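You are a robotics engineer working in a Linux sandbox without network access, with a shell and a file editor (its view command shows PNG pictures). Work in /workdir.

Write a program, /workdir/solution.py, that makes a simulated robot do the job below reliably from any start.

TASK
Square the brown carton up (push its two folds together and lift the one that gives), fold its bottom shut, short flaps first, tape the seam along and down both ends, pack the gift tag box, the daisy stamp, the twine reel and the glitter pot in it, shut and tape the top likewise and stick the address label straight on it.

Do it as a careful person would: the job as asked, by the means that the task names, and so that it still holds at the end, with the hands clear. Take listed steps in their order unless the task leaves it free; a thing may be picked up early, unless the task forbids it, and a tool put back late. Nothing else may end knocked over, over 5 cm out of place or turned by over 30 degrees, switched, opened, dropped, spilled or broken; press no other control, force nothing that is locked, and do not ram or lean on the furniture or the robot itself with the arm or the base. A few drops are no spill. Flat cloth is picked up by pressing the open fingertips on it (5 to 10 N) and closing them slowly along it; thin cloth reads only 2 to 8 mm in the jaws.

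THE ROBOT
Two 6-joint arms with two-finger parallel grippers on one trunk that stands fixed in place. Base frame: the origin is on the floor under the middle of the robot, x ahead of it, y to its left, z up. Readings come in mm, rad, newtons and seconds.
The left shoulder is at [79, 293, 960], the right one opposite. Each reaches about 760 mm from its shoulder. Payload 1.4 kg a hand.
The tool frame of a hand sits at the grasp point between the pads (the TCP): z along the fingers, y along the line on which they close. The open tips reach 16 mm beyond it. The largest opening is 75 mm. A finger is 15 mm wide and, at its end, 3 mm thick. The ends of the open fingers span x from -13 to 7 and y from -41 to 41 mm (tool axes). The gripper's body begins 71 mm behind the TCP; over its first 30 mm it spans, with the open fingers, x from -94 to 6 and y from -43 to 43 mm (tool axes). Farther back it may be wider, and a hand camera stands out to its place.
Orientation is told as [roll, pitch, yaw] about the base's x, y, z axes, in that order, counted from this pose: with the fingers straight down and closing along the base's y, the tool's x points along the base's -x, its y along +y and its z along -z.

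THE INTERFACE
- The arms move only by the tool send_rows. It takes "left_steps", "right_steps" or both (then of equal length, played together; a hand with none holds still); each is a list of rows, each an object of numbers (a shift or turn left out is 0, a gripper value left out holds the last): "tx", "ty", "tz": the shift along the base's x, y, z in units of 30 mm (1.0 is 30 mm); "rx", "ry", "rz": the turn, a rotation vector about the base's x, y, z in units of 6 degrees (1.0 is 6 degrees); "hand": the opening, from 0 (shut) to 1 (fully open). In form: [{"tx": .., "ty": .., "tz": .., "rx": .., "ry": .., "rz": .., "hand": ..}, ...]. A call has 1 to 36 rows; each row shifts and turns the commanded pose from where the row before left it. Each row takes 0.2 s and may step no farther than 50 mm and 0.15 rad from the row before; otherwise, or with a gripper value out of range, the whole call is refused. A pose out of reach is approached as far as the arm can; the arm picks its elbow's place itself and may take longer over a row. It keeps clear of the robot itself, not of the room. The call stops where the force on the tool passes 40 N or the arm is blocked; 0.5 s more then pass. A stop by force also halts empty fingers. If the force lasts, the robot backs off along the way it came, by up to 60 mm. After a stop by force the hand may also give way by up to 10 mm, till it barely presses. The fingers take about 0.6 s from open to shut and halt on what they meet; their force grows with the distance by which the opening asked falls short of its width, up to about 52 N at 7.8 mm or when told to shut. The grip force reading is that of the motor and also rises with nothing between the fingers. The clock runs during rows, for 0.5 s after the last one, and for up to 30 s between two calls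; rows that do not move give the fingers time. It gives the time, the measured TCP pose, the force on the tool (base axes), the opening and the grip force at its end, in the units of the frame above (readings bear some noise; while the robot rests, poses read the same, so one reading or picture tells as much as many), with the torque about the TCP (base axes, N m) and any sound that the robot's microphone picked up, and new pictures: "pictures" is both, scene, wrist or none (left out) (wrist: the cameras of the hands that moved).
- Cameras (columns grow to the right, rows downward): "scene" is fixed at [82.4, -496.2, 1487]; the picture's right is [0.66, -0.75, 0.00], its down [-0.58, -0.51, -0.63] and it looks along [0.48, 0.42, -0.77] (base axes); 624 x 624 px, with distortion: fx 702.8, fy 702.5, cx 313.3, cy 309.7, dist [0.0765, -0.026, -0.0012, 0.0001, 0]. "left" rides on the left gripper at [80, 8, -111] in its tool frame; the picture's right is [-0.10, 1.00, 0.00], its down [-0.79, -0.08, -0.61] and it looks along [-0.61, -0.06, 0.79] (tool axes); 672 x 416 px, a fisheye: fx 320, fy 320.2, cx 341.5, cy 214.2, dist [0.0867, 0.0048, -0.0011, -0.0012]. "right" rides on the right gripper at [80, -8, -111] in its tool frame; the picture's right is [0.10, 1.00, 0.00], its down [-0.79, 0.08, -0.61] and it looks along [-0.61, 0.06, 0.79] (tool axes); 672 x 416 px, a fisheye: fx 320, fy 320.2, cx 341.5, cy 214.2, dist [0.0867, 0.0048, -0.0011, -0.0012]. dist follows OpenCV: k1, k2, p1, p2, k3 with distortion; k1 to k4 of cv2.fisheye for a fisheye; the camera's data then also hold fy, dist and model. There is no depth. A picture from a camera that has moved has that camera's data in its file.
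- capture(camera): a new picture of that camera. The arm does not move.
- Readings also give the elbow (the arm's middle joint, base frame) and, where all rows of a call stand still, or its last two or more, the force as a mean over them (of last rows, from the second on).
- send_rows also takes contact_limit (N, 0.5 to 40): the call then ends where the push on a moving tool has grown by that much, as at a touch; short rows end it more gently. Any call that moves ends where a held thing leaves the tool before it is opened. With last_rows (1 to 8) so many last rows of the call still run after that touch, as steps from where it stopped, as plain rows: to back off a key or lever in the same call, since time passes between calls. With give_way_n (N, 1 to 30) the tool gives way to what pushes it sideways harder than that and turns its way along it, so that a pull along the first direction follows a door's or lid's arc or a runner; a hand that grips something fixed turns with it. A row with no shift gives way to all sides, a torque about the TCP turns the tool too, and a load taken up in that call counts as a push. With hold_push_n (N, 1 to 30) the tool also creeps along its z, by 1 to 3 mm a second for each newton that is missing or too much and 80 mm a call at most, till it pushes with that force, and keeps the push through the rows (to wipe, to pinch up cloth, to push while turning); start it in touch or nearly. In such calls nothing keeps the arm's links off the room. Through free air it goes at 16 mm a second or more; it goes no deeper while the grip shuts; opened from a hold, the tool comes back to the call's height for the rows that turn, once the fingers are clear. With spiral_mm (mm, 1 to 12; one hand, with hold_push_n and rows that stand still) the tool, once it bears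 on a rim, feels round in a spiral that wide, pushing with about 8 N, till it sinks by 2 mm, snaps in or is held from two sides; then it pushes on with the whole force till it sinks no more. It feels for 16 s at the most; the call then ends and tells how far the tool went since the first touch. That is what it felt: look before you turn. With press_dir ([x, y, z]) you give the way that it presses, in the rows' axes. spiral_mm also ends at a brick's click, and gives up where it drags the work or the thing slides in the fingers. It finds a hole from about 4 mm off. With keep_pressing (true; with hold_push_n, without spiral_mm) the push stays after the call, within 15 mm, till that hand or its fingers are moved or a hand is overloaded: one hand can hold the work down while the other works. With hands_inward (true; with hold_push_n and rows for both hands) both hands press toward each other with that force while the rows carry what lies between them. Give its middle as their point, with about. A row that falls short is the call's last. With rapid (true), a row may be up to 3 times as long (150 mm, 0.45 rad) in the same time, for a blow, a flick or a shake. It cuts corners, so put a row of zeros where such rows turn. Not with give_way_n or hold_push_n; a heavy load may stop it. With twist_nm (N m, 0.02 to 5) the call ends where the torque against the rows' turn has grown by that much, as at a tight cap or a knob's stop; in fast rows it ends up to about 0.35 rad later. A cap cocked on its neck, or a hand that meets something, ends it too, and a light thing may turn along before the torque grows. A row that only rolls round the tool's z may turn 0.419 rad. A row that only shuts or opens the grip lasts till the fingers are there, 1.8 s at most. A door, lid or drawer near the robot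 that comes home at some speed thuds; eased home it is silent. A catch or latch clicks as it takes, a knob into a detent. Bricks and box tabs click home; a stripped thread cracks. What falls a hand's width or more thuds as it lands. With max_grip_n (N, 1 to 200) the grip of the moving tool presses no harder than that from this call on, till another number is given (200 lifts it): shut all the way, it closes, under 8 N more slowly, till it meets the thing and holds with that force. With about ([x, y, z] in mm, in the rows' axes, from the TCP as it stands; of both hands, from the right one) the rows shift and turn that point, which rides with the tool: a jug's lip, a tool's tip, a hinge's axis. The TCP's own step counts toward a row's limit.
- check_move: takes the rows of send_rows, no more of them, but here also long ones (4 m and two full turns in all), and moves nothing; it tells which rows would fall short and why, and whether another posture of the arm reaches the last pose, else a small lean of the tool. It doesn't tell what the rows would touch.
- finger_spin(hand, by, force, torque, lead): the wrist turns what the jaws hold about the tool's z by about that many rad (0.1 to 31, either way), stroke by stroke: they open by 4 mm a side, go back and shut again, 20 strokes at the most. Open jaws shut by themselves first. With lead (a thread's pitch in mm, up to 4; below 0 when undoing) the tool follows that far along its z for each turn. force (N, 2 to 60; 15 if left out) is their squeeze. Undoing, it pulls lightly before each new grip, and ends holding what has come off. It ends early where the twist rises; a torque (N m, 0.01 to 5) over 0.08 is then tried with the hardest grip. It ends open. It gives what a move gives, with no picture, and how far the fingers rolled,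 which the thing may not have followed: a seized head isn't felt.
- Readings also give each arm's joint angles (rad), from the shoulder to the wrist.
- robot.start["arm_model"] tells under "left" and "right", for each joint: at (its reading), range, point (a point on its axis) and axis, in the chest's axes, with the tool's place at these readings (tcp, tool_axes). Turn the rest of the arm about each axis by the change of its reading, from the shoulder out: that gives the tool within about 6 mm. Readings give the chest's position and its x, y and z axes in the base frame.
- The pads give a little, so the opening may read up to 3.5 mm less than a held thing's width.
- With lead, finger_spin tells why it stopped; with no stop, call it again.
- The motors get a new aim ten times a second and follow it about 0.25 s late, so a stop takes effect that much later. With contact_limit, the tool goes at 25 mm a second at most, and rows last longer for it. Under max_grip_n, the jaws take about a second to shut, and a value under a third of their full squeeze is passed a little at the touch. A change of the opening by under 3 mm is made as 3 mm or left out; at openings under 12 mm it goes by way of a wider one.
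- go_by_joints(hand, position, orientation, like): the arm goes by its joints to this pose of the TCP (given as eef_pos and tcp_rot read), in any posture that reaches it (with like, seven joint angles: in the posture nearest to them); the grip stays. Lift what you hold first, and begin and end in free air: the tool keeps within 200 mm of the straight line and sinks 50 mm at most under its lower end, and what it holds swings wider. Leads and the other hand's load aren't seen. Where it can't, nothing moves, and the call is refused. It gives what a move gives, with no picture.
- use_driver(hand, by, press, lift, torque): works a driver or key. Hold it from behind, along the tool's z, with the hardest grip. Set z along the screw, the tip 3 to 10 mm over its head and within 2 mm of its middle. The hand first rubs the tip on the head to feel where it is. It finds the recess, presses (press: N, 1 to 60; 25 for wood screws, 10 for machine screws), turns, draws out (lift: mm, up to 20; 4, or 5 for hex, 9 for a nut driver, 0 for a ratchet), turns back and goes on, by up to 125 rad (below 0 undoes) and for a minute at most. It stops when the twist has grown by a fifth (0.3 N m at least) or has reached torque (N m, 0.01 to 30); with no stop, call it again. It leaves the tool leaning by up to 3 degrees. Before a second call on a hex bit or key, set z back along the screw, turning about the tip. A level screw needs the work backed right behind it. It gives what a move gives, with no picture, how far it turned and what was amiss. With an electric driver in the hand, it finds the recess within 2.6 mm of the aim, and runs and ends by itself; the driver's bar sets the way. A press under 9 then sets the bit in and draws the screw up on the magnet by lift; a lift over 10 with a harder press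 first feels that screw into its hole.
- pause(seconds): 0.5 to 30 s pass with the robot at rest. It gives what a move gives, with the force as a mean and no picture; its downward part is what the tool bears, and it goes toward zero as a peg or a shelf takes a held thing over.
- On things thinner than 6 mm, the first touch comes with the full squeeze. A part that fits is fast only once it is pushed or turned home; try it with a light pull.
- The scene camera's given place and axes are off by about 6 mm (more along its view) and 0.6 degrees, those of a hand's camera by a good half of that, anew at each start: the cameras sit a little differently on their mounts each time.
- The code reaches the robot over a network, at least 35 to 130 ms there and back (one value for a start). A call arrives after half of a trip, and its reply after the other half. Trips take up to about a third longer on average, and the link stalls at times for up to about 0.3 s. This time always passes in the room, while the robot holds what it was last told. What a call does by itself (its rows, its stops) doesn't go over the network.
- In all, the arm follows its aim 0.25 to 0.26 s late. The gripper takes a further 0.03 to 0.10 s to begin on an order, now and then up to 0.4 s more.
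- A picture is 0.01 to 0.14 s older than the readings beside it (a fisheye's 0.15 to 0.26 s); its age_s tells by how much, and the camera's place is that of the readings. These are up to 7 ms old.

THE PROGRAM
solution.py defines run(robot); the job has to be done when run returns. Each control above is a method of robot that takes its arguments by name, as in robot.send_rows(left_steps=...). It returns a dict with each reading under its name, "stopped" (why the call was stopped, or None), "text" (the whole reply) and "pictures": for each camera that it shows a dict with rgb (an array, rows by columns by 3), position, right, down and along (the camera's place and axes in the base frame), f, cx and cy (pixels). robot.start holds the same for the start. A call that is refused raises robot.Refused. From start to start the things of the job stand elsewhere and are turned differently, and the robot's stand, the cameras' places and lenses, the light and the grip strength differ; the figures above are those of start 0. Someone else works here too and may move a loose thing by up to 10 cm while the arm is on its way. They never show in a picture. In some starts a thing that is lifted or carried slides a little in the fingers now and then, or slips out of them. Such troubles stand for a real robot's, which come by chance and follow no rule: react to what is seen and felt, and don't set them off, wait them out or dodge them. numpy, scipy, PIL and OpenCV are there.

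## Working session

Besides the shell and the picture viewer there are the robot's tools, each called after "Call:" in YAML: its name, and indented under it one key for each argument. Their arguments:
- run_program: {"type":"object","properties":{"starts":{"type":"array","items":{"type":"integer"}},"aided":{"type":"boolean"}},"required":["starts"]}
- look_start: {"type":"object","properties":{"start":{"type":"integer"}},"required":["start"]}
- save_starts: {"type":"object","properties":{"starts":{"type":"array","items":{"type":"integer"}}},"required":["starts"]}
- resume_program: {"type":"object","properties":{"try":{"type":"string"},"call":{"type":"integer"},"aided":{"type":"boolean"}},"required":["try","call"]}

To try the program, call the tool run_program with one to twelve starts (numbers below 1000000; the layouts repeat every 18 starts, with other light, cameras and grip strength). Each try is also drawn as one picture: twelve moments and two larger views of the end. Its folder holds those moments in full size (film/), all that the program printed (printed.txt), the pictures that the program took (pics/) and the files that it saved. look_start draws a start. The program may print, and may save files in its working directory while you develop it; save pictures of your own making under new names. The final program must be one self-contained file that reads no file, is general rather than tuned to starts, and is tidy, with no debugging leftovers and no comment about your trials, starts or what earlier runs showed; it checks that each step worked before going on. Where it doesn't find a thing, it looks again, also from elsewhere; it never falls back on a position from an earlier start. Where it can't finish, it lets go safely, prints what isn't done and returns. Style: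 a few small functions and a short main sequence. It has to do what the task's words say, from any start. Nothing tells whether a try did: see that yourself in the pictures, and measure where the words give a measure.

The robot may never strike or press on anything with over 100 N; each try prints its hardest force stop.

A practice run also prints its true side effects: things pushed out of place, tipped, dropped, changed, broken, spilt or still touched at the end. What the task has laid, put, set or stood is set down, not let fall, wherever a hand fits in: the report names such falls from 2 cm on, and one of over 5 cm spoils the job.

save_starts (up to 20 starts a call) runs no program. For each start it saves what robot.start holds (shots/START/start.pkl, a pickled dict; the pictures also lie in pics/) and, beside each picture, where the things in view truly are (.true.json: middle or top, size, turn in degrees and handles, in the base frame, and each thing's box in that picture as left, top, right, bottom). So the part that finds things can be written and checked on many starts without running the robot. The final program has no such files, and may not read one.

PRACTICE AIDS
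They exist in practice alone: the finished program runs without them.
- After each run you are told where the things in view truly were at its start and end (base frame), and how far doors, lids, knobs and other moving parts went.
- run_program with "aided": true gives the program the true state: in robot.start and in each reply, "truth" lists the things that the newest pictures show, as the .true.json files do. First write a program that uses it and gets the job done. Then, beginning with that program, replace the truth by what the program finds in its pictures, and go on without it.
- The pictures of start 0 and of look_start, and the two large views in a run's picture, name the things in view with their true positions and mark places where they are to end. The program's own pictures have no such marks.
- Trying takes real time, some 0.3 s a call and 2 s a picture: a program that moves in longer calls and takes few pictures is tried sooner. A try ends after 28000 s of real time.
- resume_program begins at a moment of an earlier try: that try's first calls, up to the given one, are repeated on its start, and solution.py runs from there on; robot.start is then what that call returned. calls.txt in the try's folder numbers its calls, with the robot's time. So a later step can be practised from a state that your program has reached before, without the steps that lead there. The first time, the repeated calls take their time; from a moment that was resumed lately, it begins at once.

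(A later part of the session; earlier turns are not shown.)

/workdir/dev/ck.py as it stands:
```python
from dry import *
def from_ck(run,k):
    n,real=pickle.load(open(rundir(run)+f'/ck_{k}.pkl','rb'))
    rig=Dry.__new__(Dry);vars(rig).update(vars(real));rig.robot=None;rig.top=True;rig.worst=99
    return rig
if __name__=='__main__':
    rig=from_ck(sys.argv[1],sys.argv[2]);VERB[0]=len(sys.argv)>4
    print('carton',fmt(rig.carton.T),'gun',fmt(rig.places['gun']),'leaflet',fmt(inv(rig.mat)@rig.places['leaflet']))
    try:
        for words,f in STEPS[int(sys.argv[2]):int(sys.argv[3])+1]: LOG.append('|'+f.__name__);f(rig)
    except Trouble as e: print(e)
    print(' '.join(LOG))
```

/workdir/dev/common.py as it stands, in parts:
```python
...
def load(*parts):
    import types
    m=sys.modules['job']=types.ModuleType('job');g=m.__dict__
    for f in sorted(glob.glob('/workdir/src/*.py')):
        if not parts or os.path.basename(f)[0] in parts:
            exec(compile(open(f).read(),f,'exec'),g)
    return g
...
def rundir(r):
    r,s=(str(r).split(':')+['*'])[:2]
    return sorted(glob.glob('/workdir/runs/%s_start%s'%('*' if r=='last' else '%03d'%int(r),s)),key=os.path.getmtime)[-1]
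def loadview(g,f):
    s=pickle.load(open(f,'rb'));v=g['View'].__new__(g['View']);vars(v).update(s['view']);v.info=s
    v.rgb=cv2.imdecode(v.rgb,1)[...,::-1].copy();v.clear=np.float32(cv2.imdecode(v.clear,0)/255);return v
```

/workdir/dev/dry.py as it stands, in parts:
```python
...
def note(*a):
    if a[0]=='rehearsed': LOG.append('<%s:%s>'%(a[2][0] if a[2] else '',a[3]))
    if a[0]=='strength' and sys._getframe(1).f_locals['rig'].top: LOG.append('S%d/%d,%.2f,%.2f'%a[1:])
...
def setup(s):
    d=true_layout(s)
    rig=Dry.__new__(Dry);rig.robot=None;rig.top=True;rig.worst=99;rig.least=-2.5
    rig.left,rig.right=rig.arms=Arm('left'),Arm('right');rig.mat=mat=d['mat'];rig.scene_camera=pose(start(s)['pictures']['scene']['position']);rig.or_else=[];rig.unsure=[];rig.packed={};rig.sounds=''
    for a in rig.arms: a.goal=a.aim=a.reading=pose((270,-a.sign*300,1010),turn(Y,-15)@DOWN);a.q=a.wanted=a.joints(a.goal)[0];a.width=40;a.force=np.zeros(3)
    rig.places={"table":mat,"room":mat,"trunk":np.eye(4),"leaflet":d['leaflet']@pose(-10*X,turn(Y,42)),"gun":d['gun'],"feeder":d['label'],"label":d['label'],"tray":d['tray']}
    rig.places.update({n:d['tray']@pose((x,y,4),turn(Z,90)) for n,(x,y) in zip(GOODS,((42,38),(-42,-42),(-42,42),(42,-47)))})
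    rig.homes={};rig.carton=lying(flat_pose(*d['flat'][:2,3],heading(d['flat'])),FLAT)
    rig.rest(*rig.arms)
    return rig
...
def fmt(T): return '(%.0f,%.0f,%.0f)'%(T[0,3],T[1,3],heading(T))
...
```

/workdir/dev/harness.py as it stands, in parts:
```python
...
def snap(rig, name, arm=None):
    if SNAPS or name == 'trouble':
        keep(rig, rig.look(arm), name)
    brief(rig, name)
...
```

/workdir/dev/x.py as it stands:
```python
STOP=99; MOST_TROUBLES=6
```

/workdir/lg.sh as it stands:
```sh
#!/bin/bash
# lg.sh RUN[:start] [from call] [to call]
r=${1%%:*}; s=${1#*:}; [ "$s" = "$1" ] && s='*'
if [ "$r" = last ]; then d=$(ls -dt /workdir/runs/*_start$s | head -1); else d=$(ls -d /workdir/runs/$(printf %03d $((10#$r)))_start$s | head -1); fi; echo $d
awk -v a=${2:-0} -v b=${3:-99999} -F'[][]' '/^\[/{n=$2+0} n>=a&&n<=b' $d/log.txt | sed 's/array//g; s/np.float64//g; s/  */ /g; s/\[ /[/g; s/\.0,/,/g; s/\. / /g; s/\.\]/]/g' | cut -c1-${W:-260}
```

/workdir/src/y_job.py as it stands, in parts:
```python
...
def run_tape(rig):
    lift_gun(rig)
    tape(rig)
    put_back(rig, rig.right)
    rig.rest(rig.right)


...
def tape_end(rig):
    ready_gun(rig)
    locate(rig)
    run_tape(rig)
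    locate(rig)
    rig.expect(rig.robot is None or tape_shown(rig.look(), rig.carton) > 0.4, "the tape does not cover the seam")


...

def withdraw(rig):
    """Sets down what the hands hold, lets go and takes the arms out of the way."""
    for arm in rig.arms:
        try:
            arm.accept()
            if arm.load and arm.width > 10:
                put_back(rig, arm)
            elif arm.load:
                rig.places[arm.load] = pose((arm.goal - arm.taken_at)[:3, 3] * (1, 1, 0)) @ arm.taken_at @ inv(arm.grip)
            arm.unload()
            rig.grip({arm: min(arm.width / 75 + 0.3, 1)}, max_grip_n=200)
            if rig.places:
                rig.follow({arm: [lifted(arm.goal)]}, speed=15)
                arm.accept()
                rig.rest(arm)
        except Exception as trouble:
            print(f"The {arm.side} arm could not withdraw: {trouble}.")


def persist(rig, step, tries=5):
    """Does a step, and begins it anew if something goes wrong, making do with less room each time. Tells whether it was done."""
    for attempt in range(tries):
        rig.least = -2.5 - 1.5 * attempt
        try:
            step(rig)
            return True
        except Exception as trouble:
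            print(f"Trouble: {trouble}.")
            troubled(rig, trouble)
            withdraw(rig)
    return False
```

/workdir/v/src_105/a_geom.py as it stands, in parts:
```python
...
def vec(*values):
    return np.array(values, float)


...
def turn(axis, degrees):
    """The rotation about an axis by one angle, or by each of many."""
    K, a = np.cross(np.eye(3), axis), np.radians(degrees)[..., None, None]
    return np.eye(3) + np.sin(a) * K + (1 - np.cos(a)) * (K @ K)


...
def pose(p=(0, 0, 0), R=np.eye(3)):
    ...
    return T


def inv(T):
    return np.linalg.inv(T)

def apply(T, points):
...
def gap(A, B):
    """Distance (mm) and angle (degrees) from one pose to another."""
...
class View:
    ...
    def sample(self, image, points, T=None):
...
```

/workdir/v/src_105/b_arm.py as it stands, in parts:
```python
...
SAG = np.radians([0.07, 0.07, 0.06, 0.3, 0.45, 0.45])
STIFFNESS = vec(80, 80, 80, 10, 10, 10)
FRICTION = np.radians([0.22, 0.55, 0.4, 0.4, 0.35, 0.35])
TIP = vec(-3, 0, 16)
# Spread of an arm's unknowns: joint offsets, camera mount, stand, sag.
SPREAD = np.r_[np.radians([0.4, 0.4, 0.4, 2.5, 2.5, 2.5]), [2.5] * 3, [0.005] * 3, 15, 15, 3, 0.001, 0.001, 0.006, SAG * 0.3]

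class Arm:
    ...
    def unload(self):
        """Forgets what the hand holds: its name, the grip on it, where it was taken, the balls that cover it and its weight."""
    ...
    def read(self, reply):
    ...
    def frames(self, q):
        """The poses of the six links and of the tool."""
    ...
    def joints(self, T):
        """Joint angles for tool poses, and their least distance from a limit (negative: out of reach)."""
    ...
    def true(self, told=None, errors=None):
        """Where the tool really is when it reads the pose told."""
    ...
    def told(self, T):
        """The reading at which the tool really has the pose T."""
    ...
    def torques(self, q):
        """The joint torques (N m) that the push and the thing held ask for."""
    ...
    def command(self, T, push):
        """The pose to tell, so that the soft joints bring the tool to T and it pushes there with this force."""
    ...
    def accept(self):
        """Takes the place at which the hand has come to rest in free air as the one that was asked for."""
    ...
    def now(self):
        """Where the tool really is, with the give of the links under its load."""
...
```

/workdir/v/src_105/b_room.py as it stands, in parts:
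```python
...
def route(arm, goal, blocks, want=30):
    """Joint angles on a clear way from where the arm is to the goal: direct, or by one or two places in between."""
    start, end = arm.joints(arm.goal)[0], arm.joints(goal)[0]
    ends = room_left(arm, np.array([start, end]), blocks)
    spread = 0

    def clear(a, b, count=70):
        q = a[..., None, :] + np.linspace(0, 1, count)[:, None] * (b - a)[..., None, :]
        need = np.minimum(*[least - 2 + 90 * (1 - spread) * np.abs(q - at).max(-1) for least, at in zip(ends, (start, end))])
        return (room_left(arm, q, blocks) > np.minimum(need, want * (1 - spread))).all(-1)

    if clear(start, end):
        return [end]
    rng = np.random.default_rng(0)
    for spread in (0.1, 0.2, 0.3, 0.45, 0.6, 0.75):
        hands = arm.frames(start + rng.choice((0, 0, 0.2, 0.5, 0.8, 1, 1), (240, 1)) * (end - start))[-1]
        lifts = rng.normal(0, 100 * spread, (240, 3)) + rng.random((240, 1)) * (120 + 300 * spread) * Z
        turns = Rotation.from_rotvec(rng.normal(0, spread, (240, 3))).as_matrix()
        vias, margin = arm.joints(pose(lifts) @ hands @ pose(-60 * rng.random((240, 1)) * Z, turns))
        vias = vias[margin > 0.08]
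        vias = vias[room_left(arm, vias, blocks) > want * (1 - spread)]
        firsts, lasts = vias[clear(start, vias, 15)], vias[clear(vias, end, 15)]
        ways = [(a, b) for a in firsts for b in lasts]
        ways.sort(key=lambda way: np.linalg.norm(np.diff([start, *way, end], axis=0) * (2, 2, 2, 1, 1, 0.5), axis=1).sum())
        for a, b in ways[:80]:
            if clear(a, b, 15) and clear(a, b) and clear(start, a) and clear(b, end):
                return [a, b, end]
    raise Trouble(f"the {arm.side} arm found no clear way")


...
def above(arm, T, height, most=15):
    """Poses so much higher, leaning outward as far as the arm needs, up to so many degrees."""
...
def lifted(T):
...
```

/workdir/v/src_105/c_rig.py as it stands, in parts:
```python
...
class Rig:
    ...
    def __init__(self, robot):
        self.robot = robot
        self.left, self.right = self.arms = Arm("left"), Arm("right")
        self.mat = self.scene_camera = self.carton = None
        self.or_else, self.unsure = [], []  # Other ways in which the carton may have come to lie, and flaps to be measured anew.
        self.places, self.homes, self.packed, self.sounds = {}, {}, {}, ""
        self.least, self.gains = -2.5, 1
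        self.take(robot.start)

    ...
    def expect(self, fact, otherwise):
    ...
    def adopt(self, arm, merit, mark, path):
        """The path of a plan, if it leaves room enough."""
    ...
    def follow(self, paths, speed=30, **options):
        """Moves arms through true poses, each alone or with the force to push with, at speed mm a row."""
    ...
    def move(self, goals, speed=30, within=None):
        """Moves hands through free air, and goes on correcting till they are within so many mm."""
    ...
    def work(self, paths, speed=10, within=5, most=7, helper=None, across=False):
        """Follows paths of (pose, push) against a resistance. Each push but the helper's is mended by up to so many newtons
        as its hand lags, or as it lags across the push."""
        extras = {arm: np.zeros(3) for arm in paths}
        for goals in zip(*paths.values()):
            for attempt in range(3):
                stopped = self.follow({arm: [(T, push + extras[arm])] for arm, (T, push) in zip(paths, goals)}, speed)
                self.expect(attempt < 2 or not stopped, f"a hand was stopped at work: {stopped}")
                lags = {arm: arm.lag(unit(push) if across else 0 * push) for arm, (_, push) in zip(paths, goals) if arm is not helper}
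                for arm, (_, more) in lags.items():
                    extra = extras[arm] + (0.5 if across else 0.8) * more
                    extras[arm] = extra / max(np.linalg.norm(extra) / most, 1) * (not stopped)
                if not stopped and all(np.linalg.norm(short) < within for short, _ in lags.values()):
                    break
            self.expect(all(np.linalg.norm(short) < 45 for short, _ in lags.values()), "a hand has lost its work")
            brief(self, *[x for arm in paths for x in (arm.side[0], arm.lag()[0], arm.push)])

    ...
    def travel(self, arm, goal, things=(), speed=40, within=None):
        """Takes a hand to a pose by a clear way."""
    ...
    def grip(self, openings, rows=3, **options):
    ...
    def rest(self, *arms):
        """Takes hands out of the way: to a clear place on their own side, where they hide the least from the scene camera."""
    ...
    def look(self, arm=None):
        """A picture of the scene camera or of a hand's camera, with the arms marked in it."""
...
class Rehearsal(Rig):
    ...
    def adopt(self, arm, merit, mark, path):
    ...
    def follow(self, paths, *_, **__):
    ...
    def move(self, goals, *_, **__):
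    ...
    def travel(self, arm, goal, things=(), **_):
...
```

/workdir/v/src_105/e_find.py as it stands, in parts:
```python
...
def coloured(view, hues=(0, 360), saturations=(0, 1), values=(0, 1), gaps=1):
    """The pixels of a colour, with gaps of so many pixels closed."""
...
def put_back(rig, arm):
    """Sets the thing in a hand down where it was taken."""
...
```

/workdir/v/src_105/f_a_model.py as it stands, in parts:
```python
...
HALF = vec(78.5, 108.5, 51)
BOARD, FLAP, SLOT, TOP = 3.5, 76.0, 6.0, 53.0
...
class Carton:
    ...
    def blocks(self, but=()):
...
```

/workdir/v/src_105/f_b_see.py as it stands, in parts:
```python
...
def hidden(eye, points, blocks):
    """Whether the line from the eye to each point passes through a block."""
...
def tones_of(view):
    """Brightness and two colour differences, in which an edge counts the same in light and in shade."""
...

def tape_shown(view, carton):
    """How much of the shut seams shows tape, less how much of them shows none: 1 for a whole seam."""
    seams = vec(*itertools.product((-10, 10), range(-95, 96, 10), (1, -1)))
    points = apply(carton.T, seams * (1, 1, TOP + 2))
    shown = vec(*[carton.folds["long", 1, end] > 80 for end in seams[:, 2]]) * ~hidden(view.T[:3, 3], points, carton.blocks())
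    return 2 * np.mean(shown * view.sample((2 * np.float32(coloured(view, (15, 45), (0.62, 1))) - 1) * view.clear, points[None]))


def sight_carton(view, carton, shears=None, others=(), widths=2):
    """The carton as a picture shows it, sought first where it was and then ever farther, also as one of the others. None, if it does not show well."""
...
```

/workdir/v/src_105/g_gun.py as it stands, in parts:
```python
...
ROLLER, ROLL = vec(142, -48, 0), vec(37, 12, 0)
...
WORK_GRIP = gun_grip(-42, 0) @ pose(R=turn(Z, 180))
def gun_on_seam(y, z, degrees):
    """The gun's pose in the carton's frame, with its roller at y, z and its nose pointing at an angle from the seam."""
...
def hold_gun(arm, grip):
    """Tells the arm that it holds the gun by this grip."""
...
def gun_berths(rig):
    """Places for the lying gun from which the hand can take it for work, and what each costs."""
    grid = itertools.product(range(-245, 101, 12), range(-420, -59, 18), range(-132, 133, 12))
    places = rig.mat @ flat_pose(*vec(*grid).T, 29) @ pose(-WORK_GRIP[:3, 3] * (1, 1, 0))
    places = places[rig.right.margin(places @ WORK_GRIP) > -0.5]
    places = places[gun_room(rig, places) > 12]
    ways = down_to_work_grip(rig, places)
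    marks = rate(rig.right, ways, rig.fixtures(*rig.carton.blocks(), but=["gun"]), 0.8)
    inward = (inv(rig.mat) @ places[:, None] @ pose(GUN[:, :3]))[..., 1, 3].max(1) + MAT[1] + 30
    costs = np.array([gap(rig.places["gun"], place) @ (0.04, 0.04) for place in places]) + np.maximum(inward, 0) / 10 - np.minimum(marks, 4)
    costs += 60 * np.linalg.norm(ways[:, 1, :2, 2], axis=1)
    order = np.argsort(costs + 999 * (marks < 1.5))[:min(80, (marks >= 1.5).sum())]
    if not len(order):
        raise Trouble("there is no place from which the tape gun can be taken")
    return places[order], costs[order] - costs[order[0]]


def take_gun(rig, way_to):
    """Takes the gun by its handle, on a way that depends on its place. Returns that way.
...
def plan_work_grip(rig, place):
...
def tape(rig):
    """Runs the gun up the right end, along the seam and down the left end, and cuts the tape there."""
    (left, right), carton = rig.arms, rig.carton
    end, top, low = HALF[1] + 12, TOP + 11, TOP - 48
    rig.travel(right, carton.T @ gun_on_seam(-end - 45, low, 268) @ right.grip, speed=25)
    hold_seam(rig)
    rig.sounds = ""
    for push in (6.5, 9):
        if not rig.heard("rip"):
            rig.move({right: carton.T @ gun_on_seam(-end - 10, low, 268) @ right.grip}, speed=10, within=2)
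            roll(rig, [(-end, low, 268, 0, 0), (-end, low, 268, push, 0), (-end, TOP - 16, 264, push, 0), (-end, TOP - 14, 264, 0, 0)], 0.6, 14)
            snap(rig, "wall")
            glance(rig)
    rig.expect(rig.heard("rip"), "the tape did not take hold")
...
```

```bash
cd /workdir/dev && cat > t4.py <<'E'
from ck import *
import glob
def show(R,T,push=np.zeros(3),tag=''):
    R.slack=np.zeros(6);R.wanted=R.joints(R.told(T))[0]
    C=R.command(T,push);R.slack=np.zeros(6)
    q=R.joints(R.told(T))[0]
    M=R.frames(q+R.torques(q)*SAG)[-1]
    print(tag,'r%.0f'%np.hypot(*(T[:2,3]-R.base[:2])),'q',np.degrees(q).round(),'gap',gap(C,M).round(),'dq',np.degrees(R.torques(q)/STIFFNESS).round(1),'push',R.push.round(1))
for run in sys.argv[1:]:
    rig=from_ck(run,7)
    R=rig.right
    print(run,'carton',fmt(rig.carton.T))
    hold_gun(R,WORK_GRIP)
    end, top, low = HALF[1] + 12, TOP + 11, TOP - 48
    for st in [(-end-45,low,268,0,0),(-end,low,268,6.5,0),(-end-2,TOP+5,260,0,0),(-89,top,255,.5,-11),(-10,top,244,.5,-11),(80,top,233,0,-11),(end,low,224,-6,0)]:
        show(R,rig.carton.T@gun_on_seam(*st[:3])@R.grip,rig.carton.T[:3,:3]@vec(0,*st[3:]),str(st))
E
OMP_NUM_THREADS=1 python3 t4.py 105:113 105:122 105:121 105:112 105:115; W=200 ../lg.sh 105:112 372 388| grep -v "fit\|plan"; W=200 ../lg.sh 105:121 360 400| grep -v "fit\|plan" | cut -c1-6,50-200
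```

```text
105:113 carton (433,152,74)
(np.float64(-165.5), 5.0, 268, 0, 0) r691 q [ 26.  55. -39. -17.  48.  -2.] gap [47.  8.] dq [ 0.  -1.9 -1.3 -4.5 -0.1 -0.5] push [0. 0. 0.]
(np.float64(-120.5), 5.0, 268, 6.5, 0) r664 q [ 29.  45. -22. -25.  45.  -2.] gap [53. 11.] dq [ 2.5 -1.6 -0.4  1.3  5.9  8. ] push [-6.3  1.8  0. ]
(np.float64(-122.5), 58.0, 260, 0, 0) r650 q [ 32.  38. -22. -17.  43. -10.] gap [48.  9.] dq [ 0.  -1.8 -1.3 -5.  -0.  -0.9] push [0. 0. 0.]
(-89, 64.0, 255, 0.5, -11) r624 q [ 37.  30.  -9. -21.  38. -15.] gap [71. 13.] dq [0.2 2.6 2.1 7.8 0.5 1.4] push [ -0.4   0.1 -10. ]
(-10, 64.0, 244, 0.5, -11) r576 q [ 50.  16.  12. -29.  24. -26.] gap [72. 14.] dq [0.2 2.2 2.  8.2 0.4 3.1] push [-0.4  0.1 -9.4]
(80, 64.0, 233, 0, -11) r546 q [ 68.  10.  23. -35.   6. -37.] gap [73. 14.] dq [ 0.   2.2  2.   8.2 -0.1  4.4] push [ 0.   0.  -9.6]
(np.float64(120.5), 5.0, 224, -6, 0) r542 q [ 79.  19.  32. -52.  -5. -46.] gap [62. 13.] dq [-2.3 -1.4 -1.1 -4.7 -5.5 -8.3] push [ 5.8 -1.6  0. ]
105:122 carton (458,125,72)
(np.float64(-165.5), 5.0, 268, 0, 0) r689 q [ 23.  58. -47. -17.  50.  -1.] gap [47.  8.] dq [ 0.  -1.9 -1.3 -4.6 -0.3 -0.6] push [0. 0. 0.]
(np.float64(-120.5), 5.0, 268, 6.5, 0) r662 q [ 26.  47. -27. -26.  47.  -1.] gap [54. 11.] dq [ 2.6 -1.7 -0.5  0.9  5.7  8. ] push [-6.2  2.1  0. ]
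(np.float64(-122.5), 58.0, 260, 0, 0) r648 q [ 28.  40. -27. -19.  44.  -9.] gap [49.  9.] dq [ 0.  -1.8 -1.4 -5.1 -0.2 -0.9] push [0. 0. 0.]
(-89, 64.0, 255, 0.5, -11) r621 q [ 33.  31. -13. -24.  40. -14.] gap [72. 14.] dq [0.2 2.5 2.  7.9 0.7 1.5] push [-0.4  0.1 -9.7]
(-10, 64.0, 244, 0.5, -11) r572 q [ 46.  17.   9. -32.  27. -25.] gap [72. 14.] dq [0.2 2.2 2.  8.4 0.4 3. ] push [-0.4  0.1 -9.1]
(80, 64.0, 233, 0, -11) r541 q [ 64.  11.  22. -38.   9. -36.] gap [73. 14.] dq [ 0.   2.1  1.9  8.4 -0.3  4. ] push [ 0.   0.  -9.2]
(np.float64(120.5), 5.0, 224, -6, 0) r535 q [ 75.  19.  32. -56.  -2. -45.] gap [65. 14.] dq [-2.4 -1.5 -1.2 -5.1 -5.4 -8.4] push [ 5.7 -1.9  0. ]
105:121 carton (463,84,69)
(np.float64(-165.5), 5.0, 268, 0, 0) r665 q [ 17.  46. -24. -25.  53.  -1.] gap [43.  8.] dq [ 0.  -1.8 -1.3 -4.4 -0.2 -0.5] push [0. 0. 0.]
(np.float64(-120.5), 5.0, 268, 6.5, 0) r637 q [ 20.  38. -10. -32.  50.  -1.] gap [48. 11.] dq [ 2.3 -1.5 -0.3  1.5  5.8  8. ] push [-6.   2.4  0. ]
(np.float64(-122.5), 58.0, 260, 0, 0) r623 q [ 23.  30. -10. -24.  47.  -9.] gap [45.  9.] dq [ 0.  -1.7 -1.3 -4.9 -0.1 -0.9] push [0. 0. 0.]
(-89, 64.0, 255, 0.5, -11) r596 q [ 28.  22.   1. -27.  43. -14.] gap [73. 15.] dq [0.2 2.6 2.2 8.6 0.7 1.6] push [ -0.4   0.2 -10.5]
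(-10, 64.0, 244, 0.5, -11) r546 q [ 42.   8.  22. -33.  28. -25.] gap [73. 15.] dq [0.2 2.2 2.1 8.9 0.4 3.2] push [-0.4  0.2 -9.7]
(80, 64.0, 233, 0, -11) r515 q [ 62.   1.  33. -38.   8. -36.] gap [74. 14.] dq [ 0.   2.1  2.1  8.8 -0.2  4.3] push [ 0.   0.  -9.8]
(np.float64(120.5), 5.0, 224, -6, 0) r511 q [ 74.  10.  44. -57.  -4. -45.] gap [58. 13.] dq [-2.2 -1.3 -1.1 -4.7 -5.5 -8.4] push [ 5.6 -2.2  0. ]
105:112 carton (464,-115,47)
(np.float64(-165.5), 5.0, 268, 0, 0) r552 q [ -9.  28.   8. -33.  56.  -6.] gap [35.  7.] dq [ 0.  -1.5 -1.2 -4.2  0.1 -0.5] push [0. 0. 0.]
(np.float64(-120.5), 5.0, 268, 6.5, 0) r523 q [ -5.  21.  19. -36.  52.  -6.] gap [42. 12.] dq [ 1.9 -1.1  0.1  2.7  6.1  8. ] push [-4.8  4.4  0. ]
(np.float64(-122.5), 58.0, 260, 0, 0) r509 q [ -2.  12.  17. -26.  50. -14.] gap [38.  8.] dq [ 0.  -1.4 -1.3 -4.7  0.1 -0.9] push [0. 0. 0.]
(-89, 64.0, 255, 0.5, -11) r482 q [  3.   3.  26. -26.  44. -19.] gap [66. 15.] dq [0.1 2.3 2.3 8.6 0.3 1.8] push [ -0.4   0.3 -11. ]
(-10, 64.0, 244, 0.5, -11) r436 q [ 21. -12.  42. -27.  26. -30.] gap [75. 16.] dq [0.1 2.1 2.4 9.7 0.5 4.1] push [ -0.4   0.3 -10.7]
(80, 64.0, 233, 0, -11) r417 q [ 49. -17.  50. -30.  -2. -41.] gap [71. 14.] dq [0.  1.9 2.3 8.6 0.3 6. ] push [  0.   0. -11.]
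(np.float64(120.5), 5.0, 224, -6, 0) r421 q [ 64.  -3.  60. -54. -17. -50.] gap [41. 11.] dq [-1.7 -0.9 -0.6 -2.6 -5.7 -8. ] push [ 4.4 -4.1  0. ]
105:115 carton (460,-124,47)
(np.float64(-165.5), 5.0, 268, 0, 0) r546 q [ -9.  26.  10. -36.  56.  -3.] gap [34.  7.] dq [ 0.  -1.5 -1.2 -4.1  0.  -0.5] push [0. 0. 0.]
(np.float64(-120.5), 5.0, 268, 6.5, 0) r518 q [ -5.  19.  21. -39.  53.  -3.] gap [41. 12.] dq [ 1.9 -1.1  0.1  2.5  6.   8.1] push [-4.8  4.4  0. ]
(np.float64(-122.5), 58.0, 260, 0, 0) r503 q [ -3.  10.  19. -28.  50. -11.] gap [37.  8.] dq [ 0.  -1.4 -1.3 -4.7  0.  -0.8] push [0. 0. 0.]
(-89, 64.0, 255, 0.5, -11) r476 q [  3.   2.  27. -28.  44. -16.] gap [65. 14.] dq [0.1 2.3 2.3 8.5 0.4 1.5] push [ -0.4   0.3 -11. ]
(-10, 64.0, 244, 0.5, -11) r428 q [ 22. -14.  43. -28.  26. -27.] gap [75. 16.] dq [0.1 2.1 2.4 9.9 0.5 3.7] push [ -0.4   0.3 -10.7]
(80, 64.0, 233, 0, -11) r408 q [ 50. -19.  51. -31.  -3. -38.] gap [71. 14.] dq [0.  1.9 2.3 8.9 0.1 5.4] push [  0.   0. -11.]
(np.float64(120.5), 5.0, 224, -6, 0) r411 q [ 66.  -4.  61. -55. -19. -47.] gap [40. 11.] dq [-1.7 -0.9 -0.6 -2.4 -5.6 -8.2] push [ 4.4 -4.1  0. ]
/workdir/runs/105_start112
[373] [409 -177 866] -42.0 90 lb94 fb90 bb90 rb91 lw88 r [4.8 -1.2 2.4] [0.6 0.3 -1.7]
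[374] [409 -177 866] -42.0 90 lb94 fb90 bb90 rb91 lw88 r [-2.1 1.7 0.3] [1 0.4 -4.8]
[377] [409 -177 866] -42.0 90 lb94 fb90 bb90 rb91 lw88 r [-4 1.9 -2.4] [0.6 0.3 -11.5]
[377] [409 -177 866] -42.0 90 lb94 fb90 bb90 rb91 lw88 roller [1.3 -93.2 66.4] th 254 F [3.4 1 6.5] rip rip rip rip
[378] [409 -177 866] -42.0 90 lb94 fb90 bb90 rb91 lw88 corner
[381] [409 -177 866] -42.0 90 bb90 fb90 rb91 lb94 lw88 r [1.3 1.3 -2.8] [-0.4 0.3 -11 ]
[382] STOPPED stopped in row 7 (right hand): the arm was blocked; the commanded pose is now the measured one tape_end/run_tape/tape/roll/work
[383] STOPPED stopped in row 4 (right hand): the arm was blocked; the commanded pose is now the measured one tape_end/run_tape/tape/roll/work
[384] [410 -176 866] -42.0 90 bb90 lb94 fb90 rb91 lw88 r [-3.2 -2.9 -3.1] [-0.4 0.3 -10.7]
[387] STOPPED stopped in row 1 (right hand): the arm was blocked; the commanded pose is now the measured one tape_end/run_tape/tape/roll/work
[387] TROUBLE a hand was stopped at work: stopped in row 1 (right hand): the arm was blocked; the commanded pose is now the measured one persist/tape_end/run_tape/tape/roll/work/expect
[388] [409 -177 866] -42.0 90 lb94 bb90 fb90 rb91 lw88 trouble
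/workd
[362] 
[370] 87 l [2.1 -2.1 5.5] [0.7 -0.6 -1.2]
[371] 87 l [2.2 -3.5 -1 ] [0 0 -5]
[372] 87 l [2.7 -3.7 0.3] [0 0 -7]
[373] 87 l [2.7 -3.1 1.3] [0 0 -11]
[377] 87 r [-2.4 1 -1.1] [0 0 0] l [3.7 -3.3 2.3] [0 0 -14]
[378] 87 r [-2.9 0.1 -2.5] [-6.1 2.5 -0.1] l [2.8 -2.8 1.6] [3.6 -1.4 -14 ]
[381] 87 r [-0.2 3.5 3.1] [-6.2 3.6 -0.1] l [2.8 -2.8 1.6] [3.6 -1.4 -14 ]
[384] 87 r [-3.8 -1.7 -3.3] [-0.6 0.9 -0 ] l [3.4 -3.2 2 ] [0 0 -14]
[384] 87 roller [3 -123.4 42.3] th 263 F [-0.3 -1.5 -7.6] rip rip
[385] 87 wall
[387] 87 r [-0.8 0.1 -1.6] [0 0 0]
[388] 87 r [0.3 -1.5 -1.6] [0 0.1 -0.1]
[391] 87 r [3.3 1.2 3.7] [0.6 0.7 -1.6]
[392] 87 r [1 2.2 1.2] [0.7 0.8 -4.5]
[393] 87 r [-2 1.5 -0 ] [1.3 1 -11.4]
[393] 87 roller [-0.7 -91.4 64 ] th 254 F [4.1 1.5 6 ] rip rip rip
[394] 87 corner
[399] 87 r [5.2 3.6 -0.5] [1 1.9 -10.9]
[400] 87 r [1.3 1.5 -2 ] [1 1.8 -10.5]
```

```bash
cd /workdir/dev && cat > t5.py <<'E'
from ck import *
import glob
g=load()
def contrast(view,carton):
    tones=tones_of(view)
    ys=np.arange(-95,96,10)
    P=lambda xs:view.sample(tones,apply(carton.T,vec(*[[(x,y,TOP+2) for y in ys] for x in xs])))
    return np.linalg.norm(P((-10,10))-P((-40,40)),axis=-1)
for d in sorted(glob.glob('/workdir/runs/10[45]_start*')):
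    log=open(d+'/log.txt').read().split('\n')
    cuts=[int(os.path.basename(f)[2:6]) for f in glob.glob(d+'/v_*_cut.pkl')]
    fs=sorted(glob.glob(d+'/v_*_carton.pkl'))
    for c in sorted(cuts)[:2]:
        f=[f for f in fs if int(os.path.basename(f)[2:6])>c]
        if not f: continue
        v=loadview(g,f[0]);k=contrast(v,v.info['seen'])
        print(d[-8:],c,'old %.2f'%tape_shown(v,v.info['seen']),'contrast pct',np.percentile(k,(5,20,50)).round(2))
    for f in sorted(glob.glob(d+'/v_*_wall.pkl'))[:1]:
        v=loadview(g,f);k=contrast(v,v.info['carton']);cl=v.sample(v.clear,apply(v.info['carton'].T,vec(*[[(x,y,TOP+2) for y in np.arange(-95,96,10)] for x in (-40,40)])))>.9
        if cl.sum()>5: print('     bare',np.percentile(k[cl],(50,80)).round(2),cl.sum())
E
python3 - <<'E'
import re
s=open('t5.py').read().replace("from ck import *","from ck import *\nnp.set_printoptions(precision=2)");open('t5.py','w').write(s)
E
OMP_NUM_THREADS=1 python3 t5.py; W=200 ../lg.sh 105:108 410 486| grep -v "fit\|plan\|CHECKP\|approach"; W=200 ../lg.sh 105:113 236 290 | grep -v "fit\|CHECKP\|approach"; ls ../runs/105_start113 | grep -v "^v_\|^ck_"
```

```text
_start55 394 old 1.00 contrast pct [0.66 0.66 0.67]
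_start60 377 old 1.00 contrast pct [0.57 0.58 0.59]
     bare [0.03 0.09] 34
_start61 425 old 1.00 contrast pct [0.56 0.57 0.59]
_start61 991 old 1.00 contrast pct [0.57 0.58 0.6 ]
     bare [0.05 0.46] 21
_start63 406 old 1.00 contrast pct [0.59 0.6  0.63]
_start66 411 old 1.00 contrast pct [0.65 0.65 0.66]
_start66 929 old 1.00 contrast pct [0.63 0.64 0.65]
_start70 366 old 1.00 contrast pct [0.58 0.6  0.62]
_start70 789 old 1.00 contrast pct [0.59 0.61 0.63]
     bare [0.03 0.05] 26
_start76 392 old 1.00 contrast pct [0.59 0.62 0.64]
_start76 968 old 1.00 contrast pct [0.59 0.6  0.62]
_start83 401 old 1.00 contrast pct [0.55 0.57 0.59]
_start83 899 old 1.00 contrast pct [0.52 0.55 0.57]
start108 396 old 1.00 contrast pct [0.58 0.6  0.63]
     bare [0.03 0.08] 26
start109 388 old 1.00 contrast pct [0.61 0.62 0.64]
     bare [0.4  0.41] 14
     bare [0.03 0.04] 30
start112 489 old 1.00 contrast pct [0.57 0.58 0.6 ]
start112 1034 old 1.00 contrast pct [0.59 0.6  0.61]
     bare [0.04 0.33] 28
start113 569 old 1.00 contrast pct [0.6  0.61 0.62]
     bare [0.05 0.05] 7
start115 400 old 1.00 contrast pct [0.61 0.62 0.63]
start115 885 old 1.00 contrast pct [0.61 0.62 0.63]
     bare [0.04 0.71] 13
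start118 388 old 1.00 contrast pct [0.59 0.6  0.61]
     bare [0.03 0.18] 35
start119 420 old 1.00 contrast pct [0.6  0.61 0.62]
start119 961 old 1.00 contrast pct [0.59 0.6  0.61]
     bare [0.65 0.77] 7
start120 389 old -0.50 contrast pct [0.1  0.14 0.25]
start120 481 old -0.40 contrast pct [0.11 0.14 0.26]
     bare [0.02 0.03] 15
start121 440 old 0.96 contrast pct [0.44 0.5  0.6 ]
     bare [0.02 0.03] 11
start123 374 old 1.00 contrast pct [0.61 0.61 0.62]
/workdir/runs/105_start108
[417] play 5.3201847929053345
[418] play 0.5589240440188628
[419] [389 -192 868] -43.0 90 bb90 fb90 lb93 rb92 lw89 r [0.3 1.2 -0.5] [4.4 4.8 0 ] l [0.8 1.1 -1.2] [-4.4 -4.8 0 ]
[422] [396 -195 866] -40.0 87 bb90 fb90 lb93 rb91 lw89 r [1.5 -0.1 -1.7] [4.3 4.9 0.4] l [0.1 -1.6 5.7] [-4.1 -5.2 0.2]
[423] [405 -195 866] -38.0 83 bb90 fb90 lb93 rb91 lw89 r [2 -0.7 -7.2] [4 4.8 1.3] l [-6.3 -3.1 2.5] [-3.8 -5.2 -0.6]
[426] [412 -185 866] -39.0 90 bb90 fb90 lb93 rb91 lw89 r [-5.1 -4.1 -2.5] [4.5 5.1 -0.6] l [29.3 20.7 -3.2] [-2.8 -4.5 -1.5]
[427] [417 -181 866] -38.0 90 bb90 fb90 lb93 rb91 lw89 r [-6.3 -1.6 -2.2] [3.5 4 -0.2] l [15.5 11.3 9.5] [-0.2 -4 -2.7]
[428] [424 -174 866] -37.0 90 bb90 fb90 rb91 lb93 lw89 r [-4.4 -2.4 -1.3] [2.3 3.1 -0.2] l [3.5 3.8 11.6] [1.3 -3.3 -2.7]
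[429] [432 -166 866] -35.0 90 bb90 fb90 rb91 lb93 lw89 r [-3.9 -1.8 -3.6] [1.5 2.2 0.1] l [-5.3 1.1 9 ] [1.9 -2.8 -2.5]
[430] [437 -158 866] -34.0 90 fb90 bb90 rb91 lb93 lw89 r [-2.2 -0.5 -5.2] [1 1.6 0.4] l [-4.3 -0.7 9 ] [1.6 -2.3 -2.7]
[431] [439 -156 866] -34.0 90 fb90 rb91 bb90 lb93 lw89 76.0 [-6.2 -0.8 1.7] [-1.2 2.7 -12.4]
[432] [433 -164 866] -34.0 90 fb90 rb91 bb90 lb93 ft6 lw89 82.0 [-6.9 -0.1 -9.4] [7.2 4.3 6.1]
[433] [427 -172 865] -34.0 89 fb90 rb91 bb90 lb93 ft12 lw89 87.0 [-6.3 2.6 -18.4] [1.3 1.2 2.3]
[434] [425 -176 864] -34.0 87 fb90 rb91 bb90 lb93 ft13 lw89 90.0 [-5.9 5.3 -27 ] [0.1 0.1 3.9]
[435] [436 -160 866] -35.0 90 fb90 rb91 bb90 lb93 lw89 90.0 [0.7 -1.2 4 ] [-0.2 0.9 1.3]
[438] located [480.5 -94 867 ] shear 0.2 moved [62.5 173.3] err [0.2 3.4 1 ] -0.5 tilt 90 flaps [90 90 90 90] 
[438] TROUBLE the carton did not turn over persist/turn_over/expect
[439] [436 -160 866] -35.0 90 trouble
[446] located [480.6 -94 867 ] shear 0.2 moved [0 0] err [0.2 3.3 1 ] -0.6 tilt 90 flaps [90 90 90 90] 
[446] rehearsed trial [0] 1.6
[454] play 5.402376502223185
[455] play 0.3319345725426534
[456] [431 -162 867] -36.0 90 bb90 fb90 lb93 rb90 lw89 r [1.3 -0.1 -0.8] [3.8 5.3 0 ] l [0.1 0.7 -4.2] [-3.8 -5.3 0 ]
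[458] [432 -169 866] -34.0 84 bb90 fb90 lb93 rb90 lw89 r [1.8 -0.8 -2.5] [3.8 5.2 0.7] l [-0.1 -1.3 4.4] [-3.7 -5.3 -0.8]
[459] [437 -174 862] -32.0 75 bb90 fb90 lb93 rb90 lw89 r [0.1 1.2 -4.6] [3.6 5 1.5] l [-2 -3.1 2.5] [-3.5 -5.2 -1.6]
[461] [439 -179 857] -31.0 68 bb90 fb90 lb93 rb90 lw89 r [0.4 2.4 -6.8] [3.5 5.2 0.4] l [-2.2 -3.1 -2.5] [-3.2 -4.5 -2.1]
[462] [443 -175 835] -30.0 49 fb90 bb90 lb93 rb90 lw89 r [2.2 0.1 3.8] [2.9 4.5 -0.3] l [2.7 1.6 -5.8] [-2.4 -3.3 -2.3]
[463] [453 -174 818] -26.0 38 fb90 bb90 lb93 rb90 lw89 r [-2 1.7 5.7] [2.2 3.2 -0.2] l [3.3 1.7 -5.8] [-1.5 -2.2 -2.4]
[464] [458 -170 801] -23.0 29 fb90 bb90 lb93 rb90 lw89 r [-2.2 0.6 4.9] [1.4 2.2 0.2] l [1.2 -1.3 -3.1] [-0.8 -1.4 -2.6]
[465] [461 -160 784] -27.0 21 fb90 bb90 lb93 rb90 lw89 r [0.7 0.8 1.8] [0.8 1.3 0.7] l [-0.3 -1.4 -5.3] [-0.3 -1 -2.8]
[466] [464 -152 770] -28.0 15 fb90 bb90 lb92 rb90 ft3 lw89 76.0 [-0.7 -2.2 -5.1] [4.1 2.7 3.2]
[467] [468 -142 755] -28.0 8 fb90 bb90 lb92 rb90 ft3 lw89 82.0 [-0.7 -3.2 -3.5] [6.8 3.7 5.7]
[468] [467 -144 755] -28.0 8 fb90 bb90 lb92 rb90 ft3 lw89 87.0 [-3.8 -3 -14.1] [2.9 -1.2 5.1]
[469] [469 -140 742] -28.0 0 fb90 bb90 lb92 rb90 lw89 90.0 [-1.6 -0.8 -8.3] [2 1.4 2 ]
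[470] [468 -140 742] -28.0 0 fb90 bb90 rb90 lb92 lw89 90.0 [-2.5 -0.7 -2.9] [0.9 1.2 0.6]
[473] located [469.1 -137.4 818.5] shear 0.8 moved [7.3 1.8] err [0.2 3.1 -0.2] 0.1 tilt 0 flaps [0 0 0 0] 
[478] pinched [2.6]
[479] [513 -44 798] -26.0 77 bb90 rb90 lw89 raised [4.1 -1.2 7.2]
[480] [512 -59 793] -26.0 90 bb90 rb90 bt3 lw89 stood [-2.2 -4.5 -7.8]
[485] located [478.7 -127.2 793 ] shear 0.9 moved [6.9 0.2] err [-2 3.4 1 ] 0.2 tilt 90 flaps [0 0 0 0] bb90 lb91 lw89
[485] ===== pack the goods
[486] located [478.6 -127.2 793 ] shear 0.8 moved [0 0] err [-1.9 3.4 1 ] 0.2 tilt 90 flaps [0 0 0 0] bb90 lb91 lw89
[486] rehearsed trial [6] 0.9
/workdir/runs/105_start113
[236] [385 152 867] -84.0 90 lb143 rb92 lw92 l [0.5 1.8 0.7] [0 2.2 -1.8] r [3.4 -0.9 -7.1] [0.3 -3 -10.2]
[238] [385 152 867] -84.0 90 lb143 rb92 lw92 folded
[244] located [469.6 155.6 867 ] shear -3.5 moved [3.1 1.7] err [7 -1.4 1 ] 0.6 tilt 90 flaps [88 88 0 0] rb92 lb85 lw87
[244] ===== fold the bottom's long flaps
[245] located [469.6 155.6 867 ] shear -3.6 moved [0 0] err [7 -1.3 1 ] 0.5 tilt 90 flaps [88 88 0 0] rb92 lb85 lw87
[245] rehearsed trial [1] 1.7
[245] plan left 99.2 5.2 fold_longs/shift/hold
[253] pinched [2.6]
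[255] [394 112 868] -64.0 90 lb85 rb92 lw87 l [0.6 2.3 -3 ] [0 0 0]
[259] located [472.8 139.5 867 ] shear -2.4 moved [9.2 0.1] err [8.8 -4 1 ] 0.7 tilt 90 flaps [88 88 0 0] lb85 rb92 lw87
[259] plan left 104.4 10.8 fold_longs/shift/hold
[265] pinched [2.6]
[267] [443 61 867] -17.0 90 lb85 rb92 lw87 l [1.5 -0.3 2 ] [0 0 0]
[271] located [477.7 131.2 867 ] shear -1.4 moved [3.4 0.5] err [9.2 -2.5 1 ] -0.3 tilt 90 flaps [88 88 0 0] lb85 rb92 lw87
[271] TROUBLE there is no place from which the tape gun can be taken persist/fold_longs/ready_gun/gun_berths
[272] [444 61 866] -17.0 90 lb85 rb92 lw87 trouble
[279] located [477.6 131.5 867 ] shear -1.4 moved [0.3 0.1] err [9 -2.2 1 ] -0.2 tilt 90 flaps [88 88 0 0] lb85 lw87
[279] rehearsed trial [5] 1.5
[279] plan left 104.9 10.9 fold_longs/shift/hold
[285] pinched [2.6]
[287] [408 79 866] -14.0 90 lb85 rb92 lw87 l [0.9 0.5 0 ] [0 0 0]
calls.txt
film
film.png
held.pkl
log.txt
pics
printed.txt
solution.py
trace.txt
truth.pkl
```

```bash
cd /workdir && python3 - <<'E'
import sys; sys.path.insert(0,'/workdir/dev'); from ed import *
fn('f_b_see.py','tape_shown','''
def tape_shown(view, carton):
    """How much of the shut seams is orange with tape, less how much looks just like the flaps beside it: 1 for a whole seam. Glare counts as neither."""
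    seams = vec(*itertools.product((-10, 10), range(-95, 96, 10), (1, -1)))
    points, beside = (apply(carton.T, seams * (across, 1, TOP + 2))[None] for across in (1, 4))
    shown = vec(*[carton.folds["long", 1, end] > 80 for end in seams[:, 2]]) * ~hidden(view.T[:3, 3], points[0], carton.blocks()) * view.sample(view.clear, points)
    bare = np.linalg.norm(view.sample(tones_of(view), points) - view.sample(tones_of(view), beside), axis=2) < 0.12
    return 2 * np.mean(shown * (view.sample(np.float32(coloured(view, (15, 45), (0.62, 1))), points) - bare))
''')
sub('y_job.py','rig.carton) > 0.4, "the tape','rig.carton) > -0.25, "the tape')
sub('g_gun.py','''    order = np.argsort(costs + 999 * (marks < 1.5))[:min(80, (marks >= 1.5).sum())]
''','''    good = marks > np.clip(0.7 * marks.max(initial=0), 0, 1.5)
    order = np.argsort(costs + 999 * ~good)[:min(80, good.sum())]
''')
fn('g_gun.py','lift_gun','''
def hub_shift(rig):
    """How far from its expected place the hand's camera sees the blue hub of the gun that the hand holds."""
    if rig.robot is None:
        return np.zeros(3)
    view, gun = rig.look(rig.right), rig.right.true() @ inv(rig.right.grip)
    shifts, circle = vec(*itertools.product(range(-24, 25, 2), (-3, 0, 3), range(-30, 13, 2))), turn(Z, np.arange(90, 271, 10))[:, :, 0]
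    rings = [view.sample(tones_of(view)[..., 2], apply(gun, ROLL + 27 * Z + shifts[:, None] + radius * circle)).mean(1) for radius in (34, 36.5, 39.5, 42)]
    found = shifts[np.argmax(vec(-1, -1, 1, 1) @ rings)]
    snap(rig, "hub", rig.right)
    note("hub", found, np.max(vec(-1, -1, 1, 1) @ rings))
    return found


def lift_gun(rig):
    """Takes the gun up and to the right end of the carton. If it has slid in the fingers by then, it has to be taken anew."""
    arm = rig.right
    take_gun(rig, lambda place: rig.adopt(arm, *plan_work_grip(rig, place)))
    before, start = hub_shift(rig), rig.carton.T @ gun_on_seam(-HALF[1] - 48, TOP - 48, 268) @ arm.grip
    rig.adopt(arm, 0, (LADEN_REACH - np.linalg.norm((start[:3, 3] - arm.base)[:2])) / 5, None)
    rig.move({arm: above(arm, arm.goal, 30)}, speed=10)
    rig.travel(arm, start, speed=25)
    rig.expect(np.linalg.norm(hub_shift(rig) - before) < 9 + 4 * rig.attempt, "the tape gun has slid in the fingers")
''')
sub('g_gun.py','''    rig.travel(right, carton.T @ gun_on_seam(-end - 45, low, 268) @ right.grip, speed=25)
''','')
sub('b_arm.py','TIP = vec(-3, 0, 16)\n','TIP = vec(-3, 0, 16)\nLADEN_REACH = 664  # Farther out, an arm sags so much under the tape gun that it counts as blocked.\n')
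sub('b_room.py','''        vias = vias[margin > 0.08]
''','''        reaches = np.linalg.norm((arm.frames(vias)[-1][:, :3, 3] - arm.base)[:, :2], axis=1)
        vias = vias[(margin > 0.08) & (reaches < (LADEN_REACH - 25 if arm.weight else 999))]
''')
sub('c_rig.py','self.least, self.gains = -2.5, 1','self.least, self.attempt, self.gains = -2.5, 0, 1')
sub('y_job.py','rig.least = -2.5 - 1.5 * attempt','rig.attempt, rig.least = attempt, -2.5 - 1.5 * attempt')
sub('c_rig.py','''        as its hand lags, or as it lags across the push."""
        extras = {arm: np.zeros(3) for arm in paths}
''','''        as its hand lags, or as it lags across the push. After a stop, the hands push less."""
        extras, share = {arm: np.zeros(3) for arm in paths}, 1
''')
sub('c_rig.py','''[(T, push + extras[arm])] for arm, (T, push) in zip(paths, goals)}, speed)
                self.expect(attempt < 2 or not stopped, f"a hand was stopped at work: {stopped}")
''','''[(T, share * (push + extras[arm]))] for arm, (T, push) in zip(paths, goals)}, speed)
                self.expect(attempt < 3 or not stopped, f"a hand was stopped at work: {stopped}")
                share = max(share - 0.12 * bool(stopped), 0.6)
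''')
sub('c_rig.py','''            for attempt in range(3):
                stopped''','''            for attempt in range(4):
                stopped''')
sub('c_rig.py','''if not stopped and all(np.linalg.norm(short) < within for short, _ in lags.values()):''','''if not stopped and (attempt > 1 or all(np.linalg.norm(short) < within for short, _ in lags.values())):''')
fn('y_job.py','withdraw','''
def withdraw(rig):
    """Ends all pushing, sets down what the hands hold, lets go and takes the arms out of the way."""
    for action, arm in itertools.product((ease_off, let_go), rig.arms):
        try:
            action(rig, arm)
        except Exception as trouble:
            print(f"The {arm.side} arm could not withdraw: {trouble}.")
''')
sub('y_job.py','def withdraw(rig):','''def ease_off(rig, arm):
    if arm.push.any():
        rig.follow({arm: [arm.now()]}, speed=15)
    arm.accept()


def let_go(rig, arm):
    if arm.load and arm.width > 10:
        put_back(rig, arm)
    elif arm.load:
        rig.places[arm.load] = pose((arm.goal - arm.taken_at)[:3, 3] * (1, 1, 0)) @ arm.taken_at @ inv(arm.grip)
    arm.unload()
    rig.grip({arm: min(arm.width / 75 + 0.3, 1)}, max_grip_n=200)
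    if rig.places:
        rig.follow({arm: [lifted(arm.goal)]}, speed=15)
        arm.accept()
        rig.rest(arm)


def withdraw(rig):''')
sub('/workdir/dev/ck.py','rig.worst=99','rig.worst=99;rig.attempt=0')
sub('/workdir/dev/dry.py','rig.least=-2.5','rig.least=-2.5;rig.attempt=0')
E
./build.sh dev/x.py; cd dev; (OMP_NUM_THREADS=1 python3 ck.py 105:113 6 9 > ../v/o1.txt 2>&1; OMP_NUM_THREADS=1 python3 ck.py 105:121 6 9 >> ../v/o1.txt 2>&1) & OMP_NUM_THREADS=1 python3 ck.py 105:122 6 9; cat > t6.py <<'E'
from ck import *
import glob,types
g=load()
for f in sorted(glob.glob('/workdir/runs/105_start1[012][0-3]/v_*find_gun.pkl')):
    v=loadview(g,f)
    if not v.fisheye or v.info['score']<.6: continue
    r=types.SimpleNamespace(robot=1,look=lambda a:v,right=types.SimpleNamespace(true=lambda:v.info['place'],grip=np.eye(4)))
    print(f[-30:],hub_shift(r),(inv(v.info['place'])@v.T)[:3,3].round())
for run,n in (('105:120',399),('105:121',451),('105:110',347)):
    f=[f for f in sorted(glob.glob(rundir(run)+'/v_*_carton.pkl')) if int(os.path.basename(f)[2:6])>=n][0]
    v=loadview(g,f);print(run,tape_shown(v,v.info['seen']))
E
OMP_NUM_THREADS=1 python3 t6.py; wait; cat ../v/o1.txt
```

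```text
carton (450,150,5) gun (789,-26,45) leaflet (175,-0,-0)
|fold_longs <8:0.9> l5 r3 l6 l3 l1 r7 |tape_end r3 r2 l7 r11 r11 r11 r12 l5 r12 r11 r12 r12 r12 r12 |turn_over <0:2.2> r2 l5 l5 |pack_goods <10:0.7> l8 l8 l5 l7 l1 l2 l6 l5 l1 l2 l2 l6
5_start110/v_0246_find_gun.pkl [16.  3. -8.] [-206.  -26.  134.]
5_start110/v_0262_find_gun.pkl [  8.  -3. -12.] [-136.   61.  252.]
5_start110/v_0324_find_gun.pkl [  0.   0. -10.] [ 26.   6. 165.]
5_start112/v_0282_find_gun.pkl [ 6. -3. -6.] [-167.  120.  207.]
5_start112/v_0343_find_gun.pkl [ 0.  0. -4.] [ 40.  -8. 162.]
5_start112/v_0410_find_gun.pkl [-2.  0. -8.] [ 41.  -4. 165.]
5_start112/v_0970_find_gun.pkl [ 0.  0. -4.] [ 45.  -3. 166.]
5_start112/v_1101_find_gun.pkl [ 2. -3. -4.] [-17. 218. 190.]
5_start112/v_1113_find_gun.pkl [ 6. -3. -6.] [-170.  115.  207.]
5_start113/v_0366_find_gun.pkl [ 0.  0. -8.] [ 24.  19. 166.]
5_start113/v_0413_find_gun.pkl [ 0.  0. -8.] [ 24.  19. 166.]
5_start113/v_0466_find_gun.pkl [ 0.  0. -8.] [ 26.  19. 168.]
5_start113/v_0490_find_gun.pkl [ -2.  -3. -14.] [ 23.  29. 168.]
5_start120/v_0251_find_gun.pkl [ 24.   0. -16.] [-181.  -14.  152.]
5_start120/v_0324_find_gun.pkl [ 0.  0. -6.] [ 40.  -8. 164.]
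5_start120/v_0412_find_gun.pkl [-2.  0. -8.] [ 40.  -7. 164.]
5_start120/v_0504_find_gun.pkl [ 0.  0. -6.] [ 42.  -6. 165.]
5_start120/v_0604_find_gun.pkl [-2.  0. -8.] [ 42.  -6. 164.]
5_start120/v_0708_find_gun.pkl [-2.  0. -8.] [ 40.  -7. 165.]
5_start121/v_0358_find_gun.pkl [ -4.   0. -16.] [ 28.  13. 157.]
5_start122/v_0439_find_gun.pkl [ -2.   0. -14.] [ 23.  15. 164.]
5_start122/v_0465_find_gun.pkl [ -2.  -3. -16.] [ 23.  25. 165.]
5_start122/v_0500_find_gun.pkl [ -2.  -3. -16.] [ 18.  26. 164.]
5_start122/v_0554_find_gun.pkl [ -2.   0. -12.] [ 23.  18. 158.]
5_start123/v_0304_find_gun.pkl [ 0.  0. -6.] [ 39.  -8. 162.]
105:120 0.0763671875
105:121 0.97890625
105:110 -0.7
carton (470,156,7) gun (819,-26,47) leaflet (181,-2,10)
there is no place where the hands can do the work
|fold_longs
carton (438,126,2) gun (813,2,49) leaflet (160,2,-9)
|fold_longs <0:1.2> l5 l11 r1 l6 l4 l7 r7 |tape_end r3 r1 l7 r11 r11 r11 r12 l2 r12 r11 r12 r12 r12 r12 |turn_over <0:2.6> r3 l5 l5 |pack_goods <12:0.4> l8 l8 l5 l6 l0 l6 l1 l2 l2 l7
```

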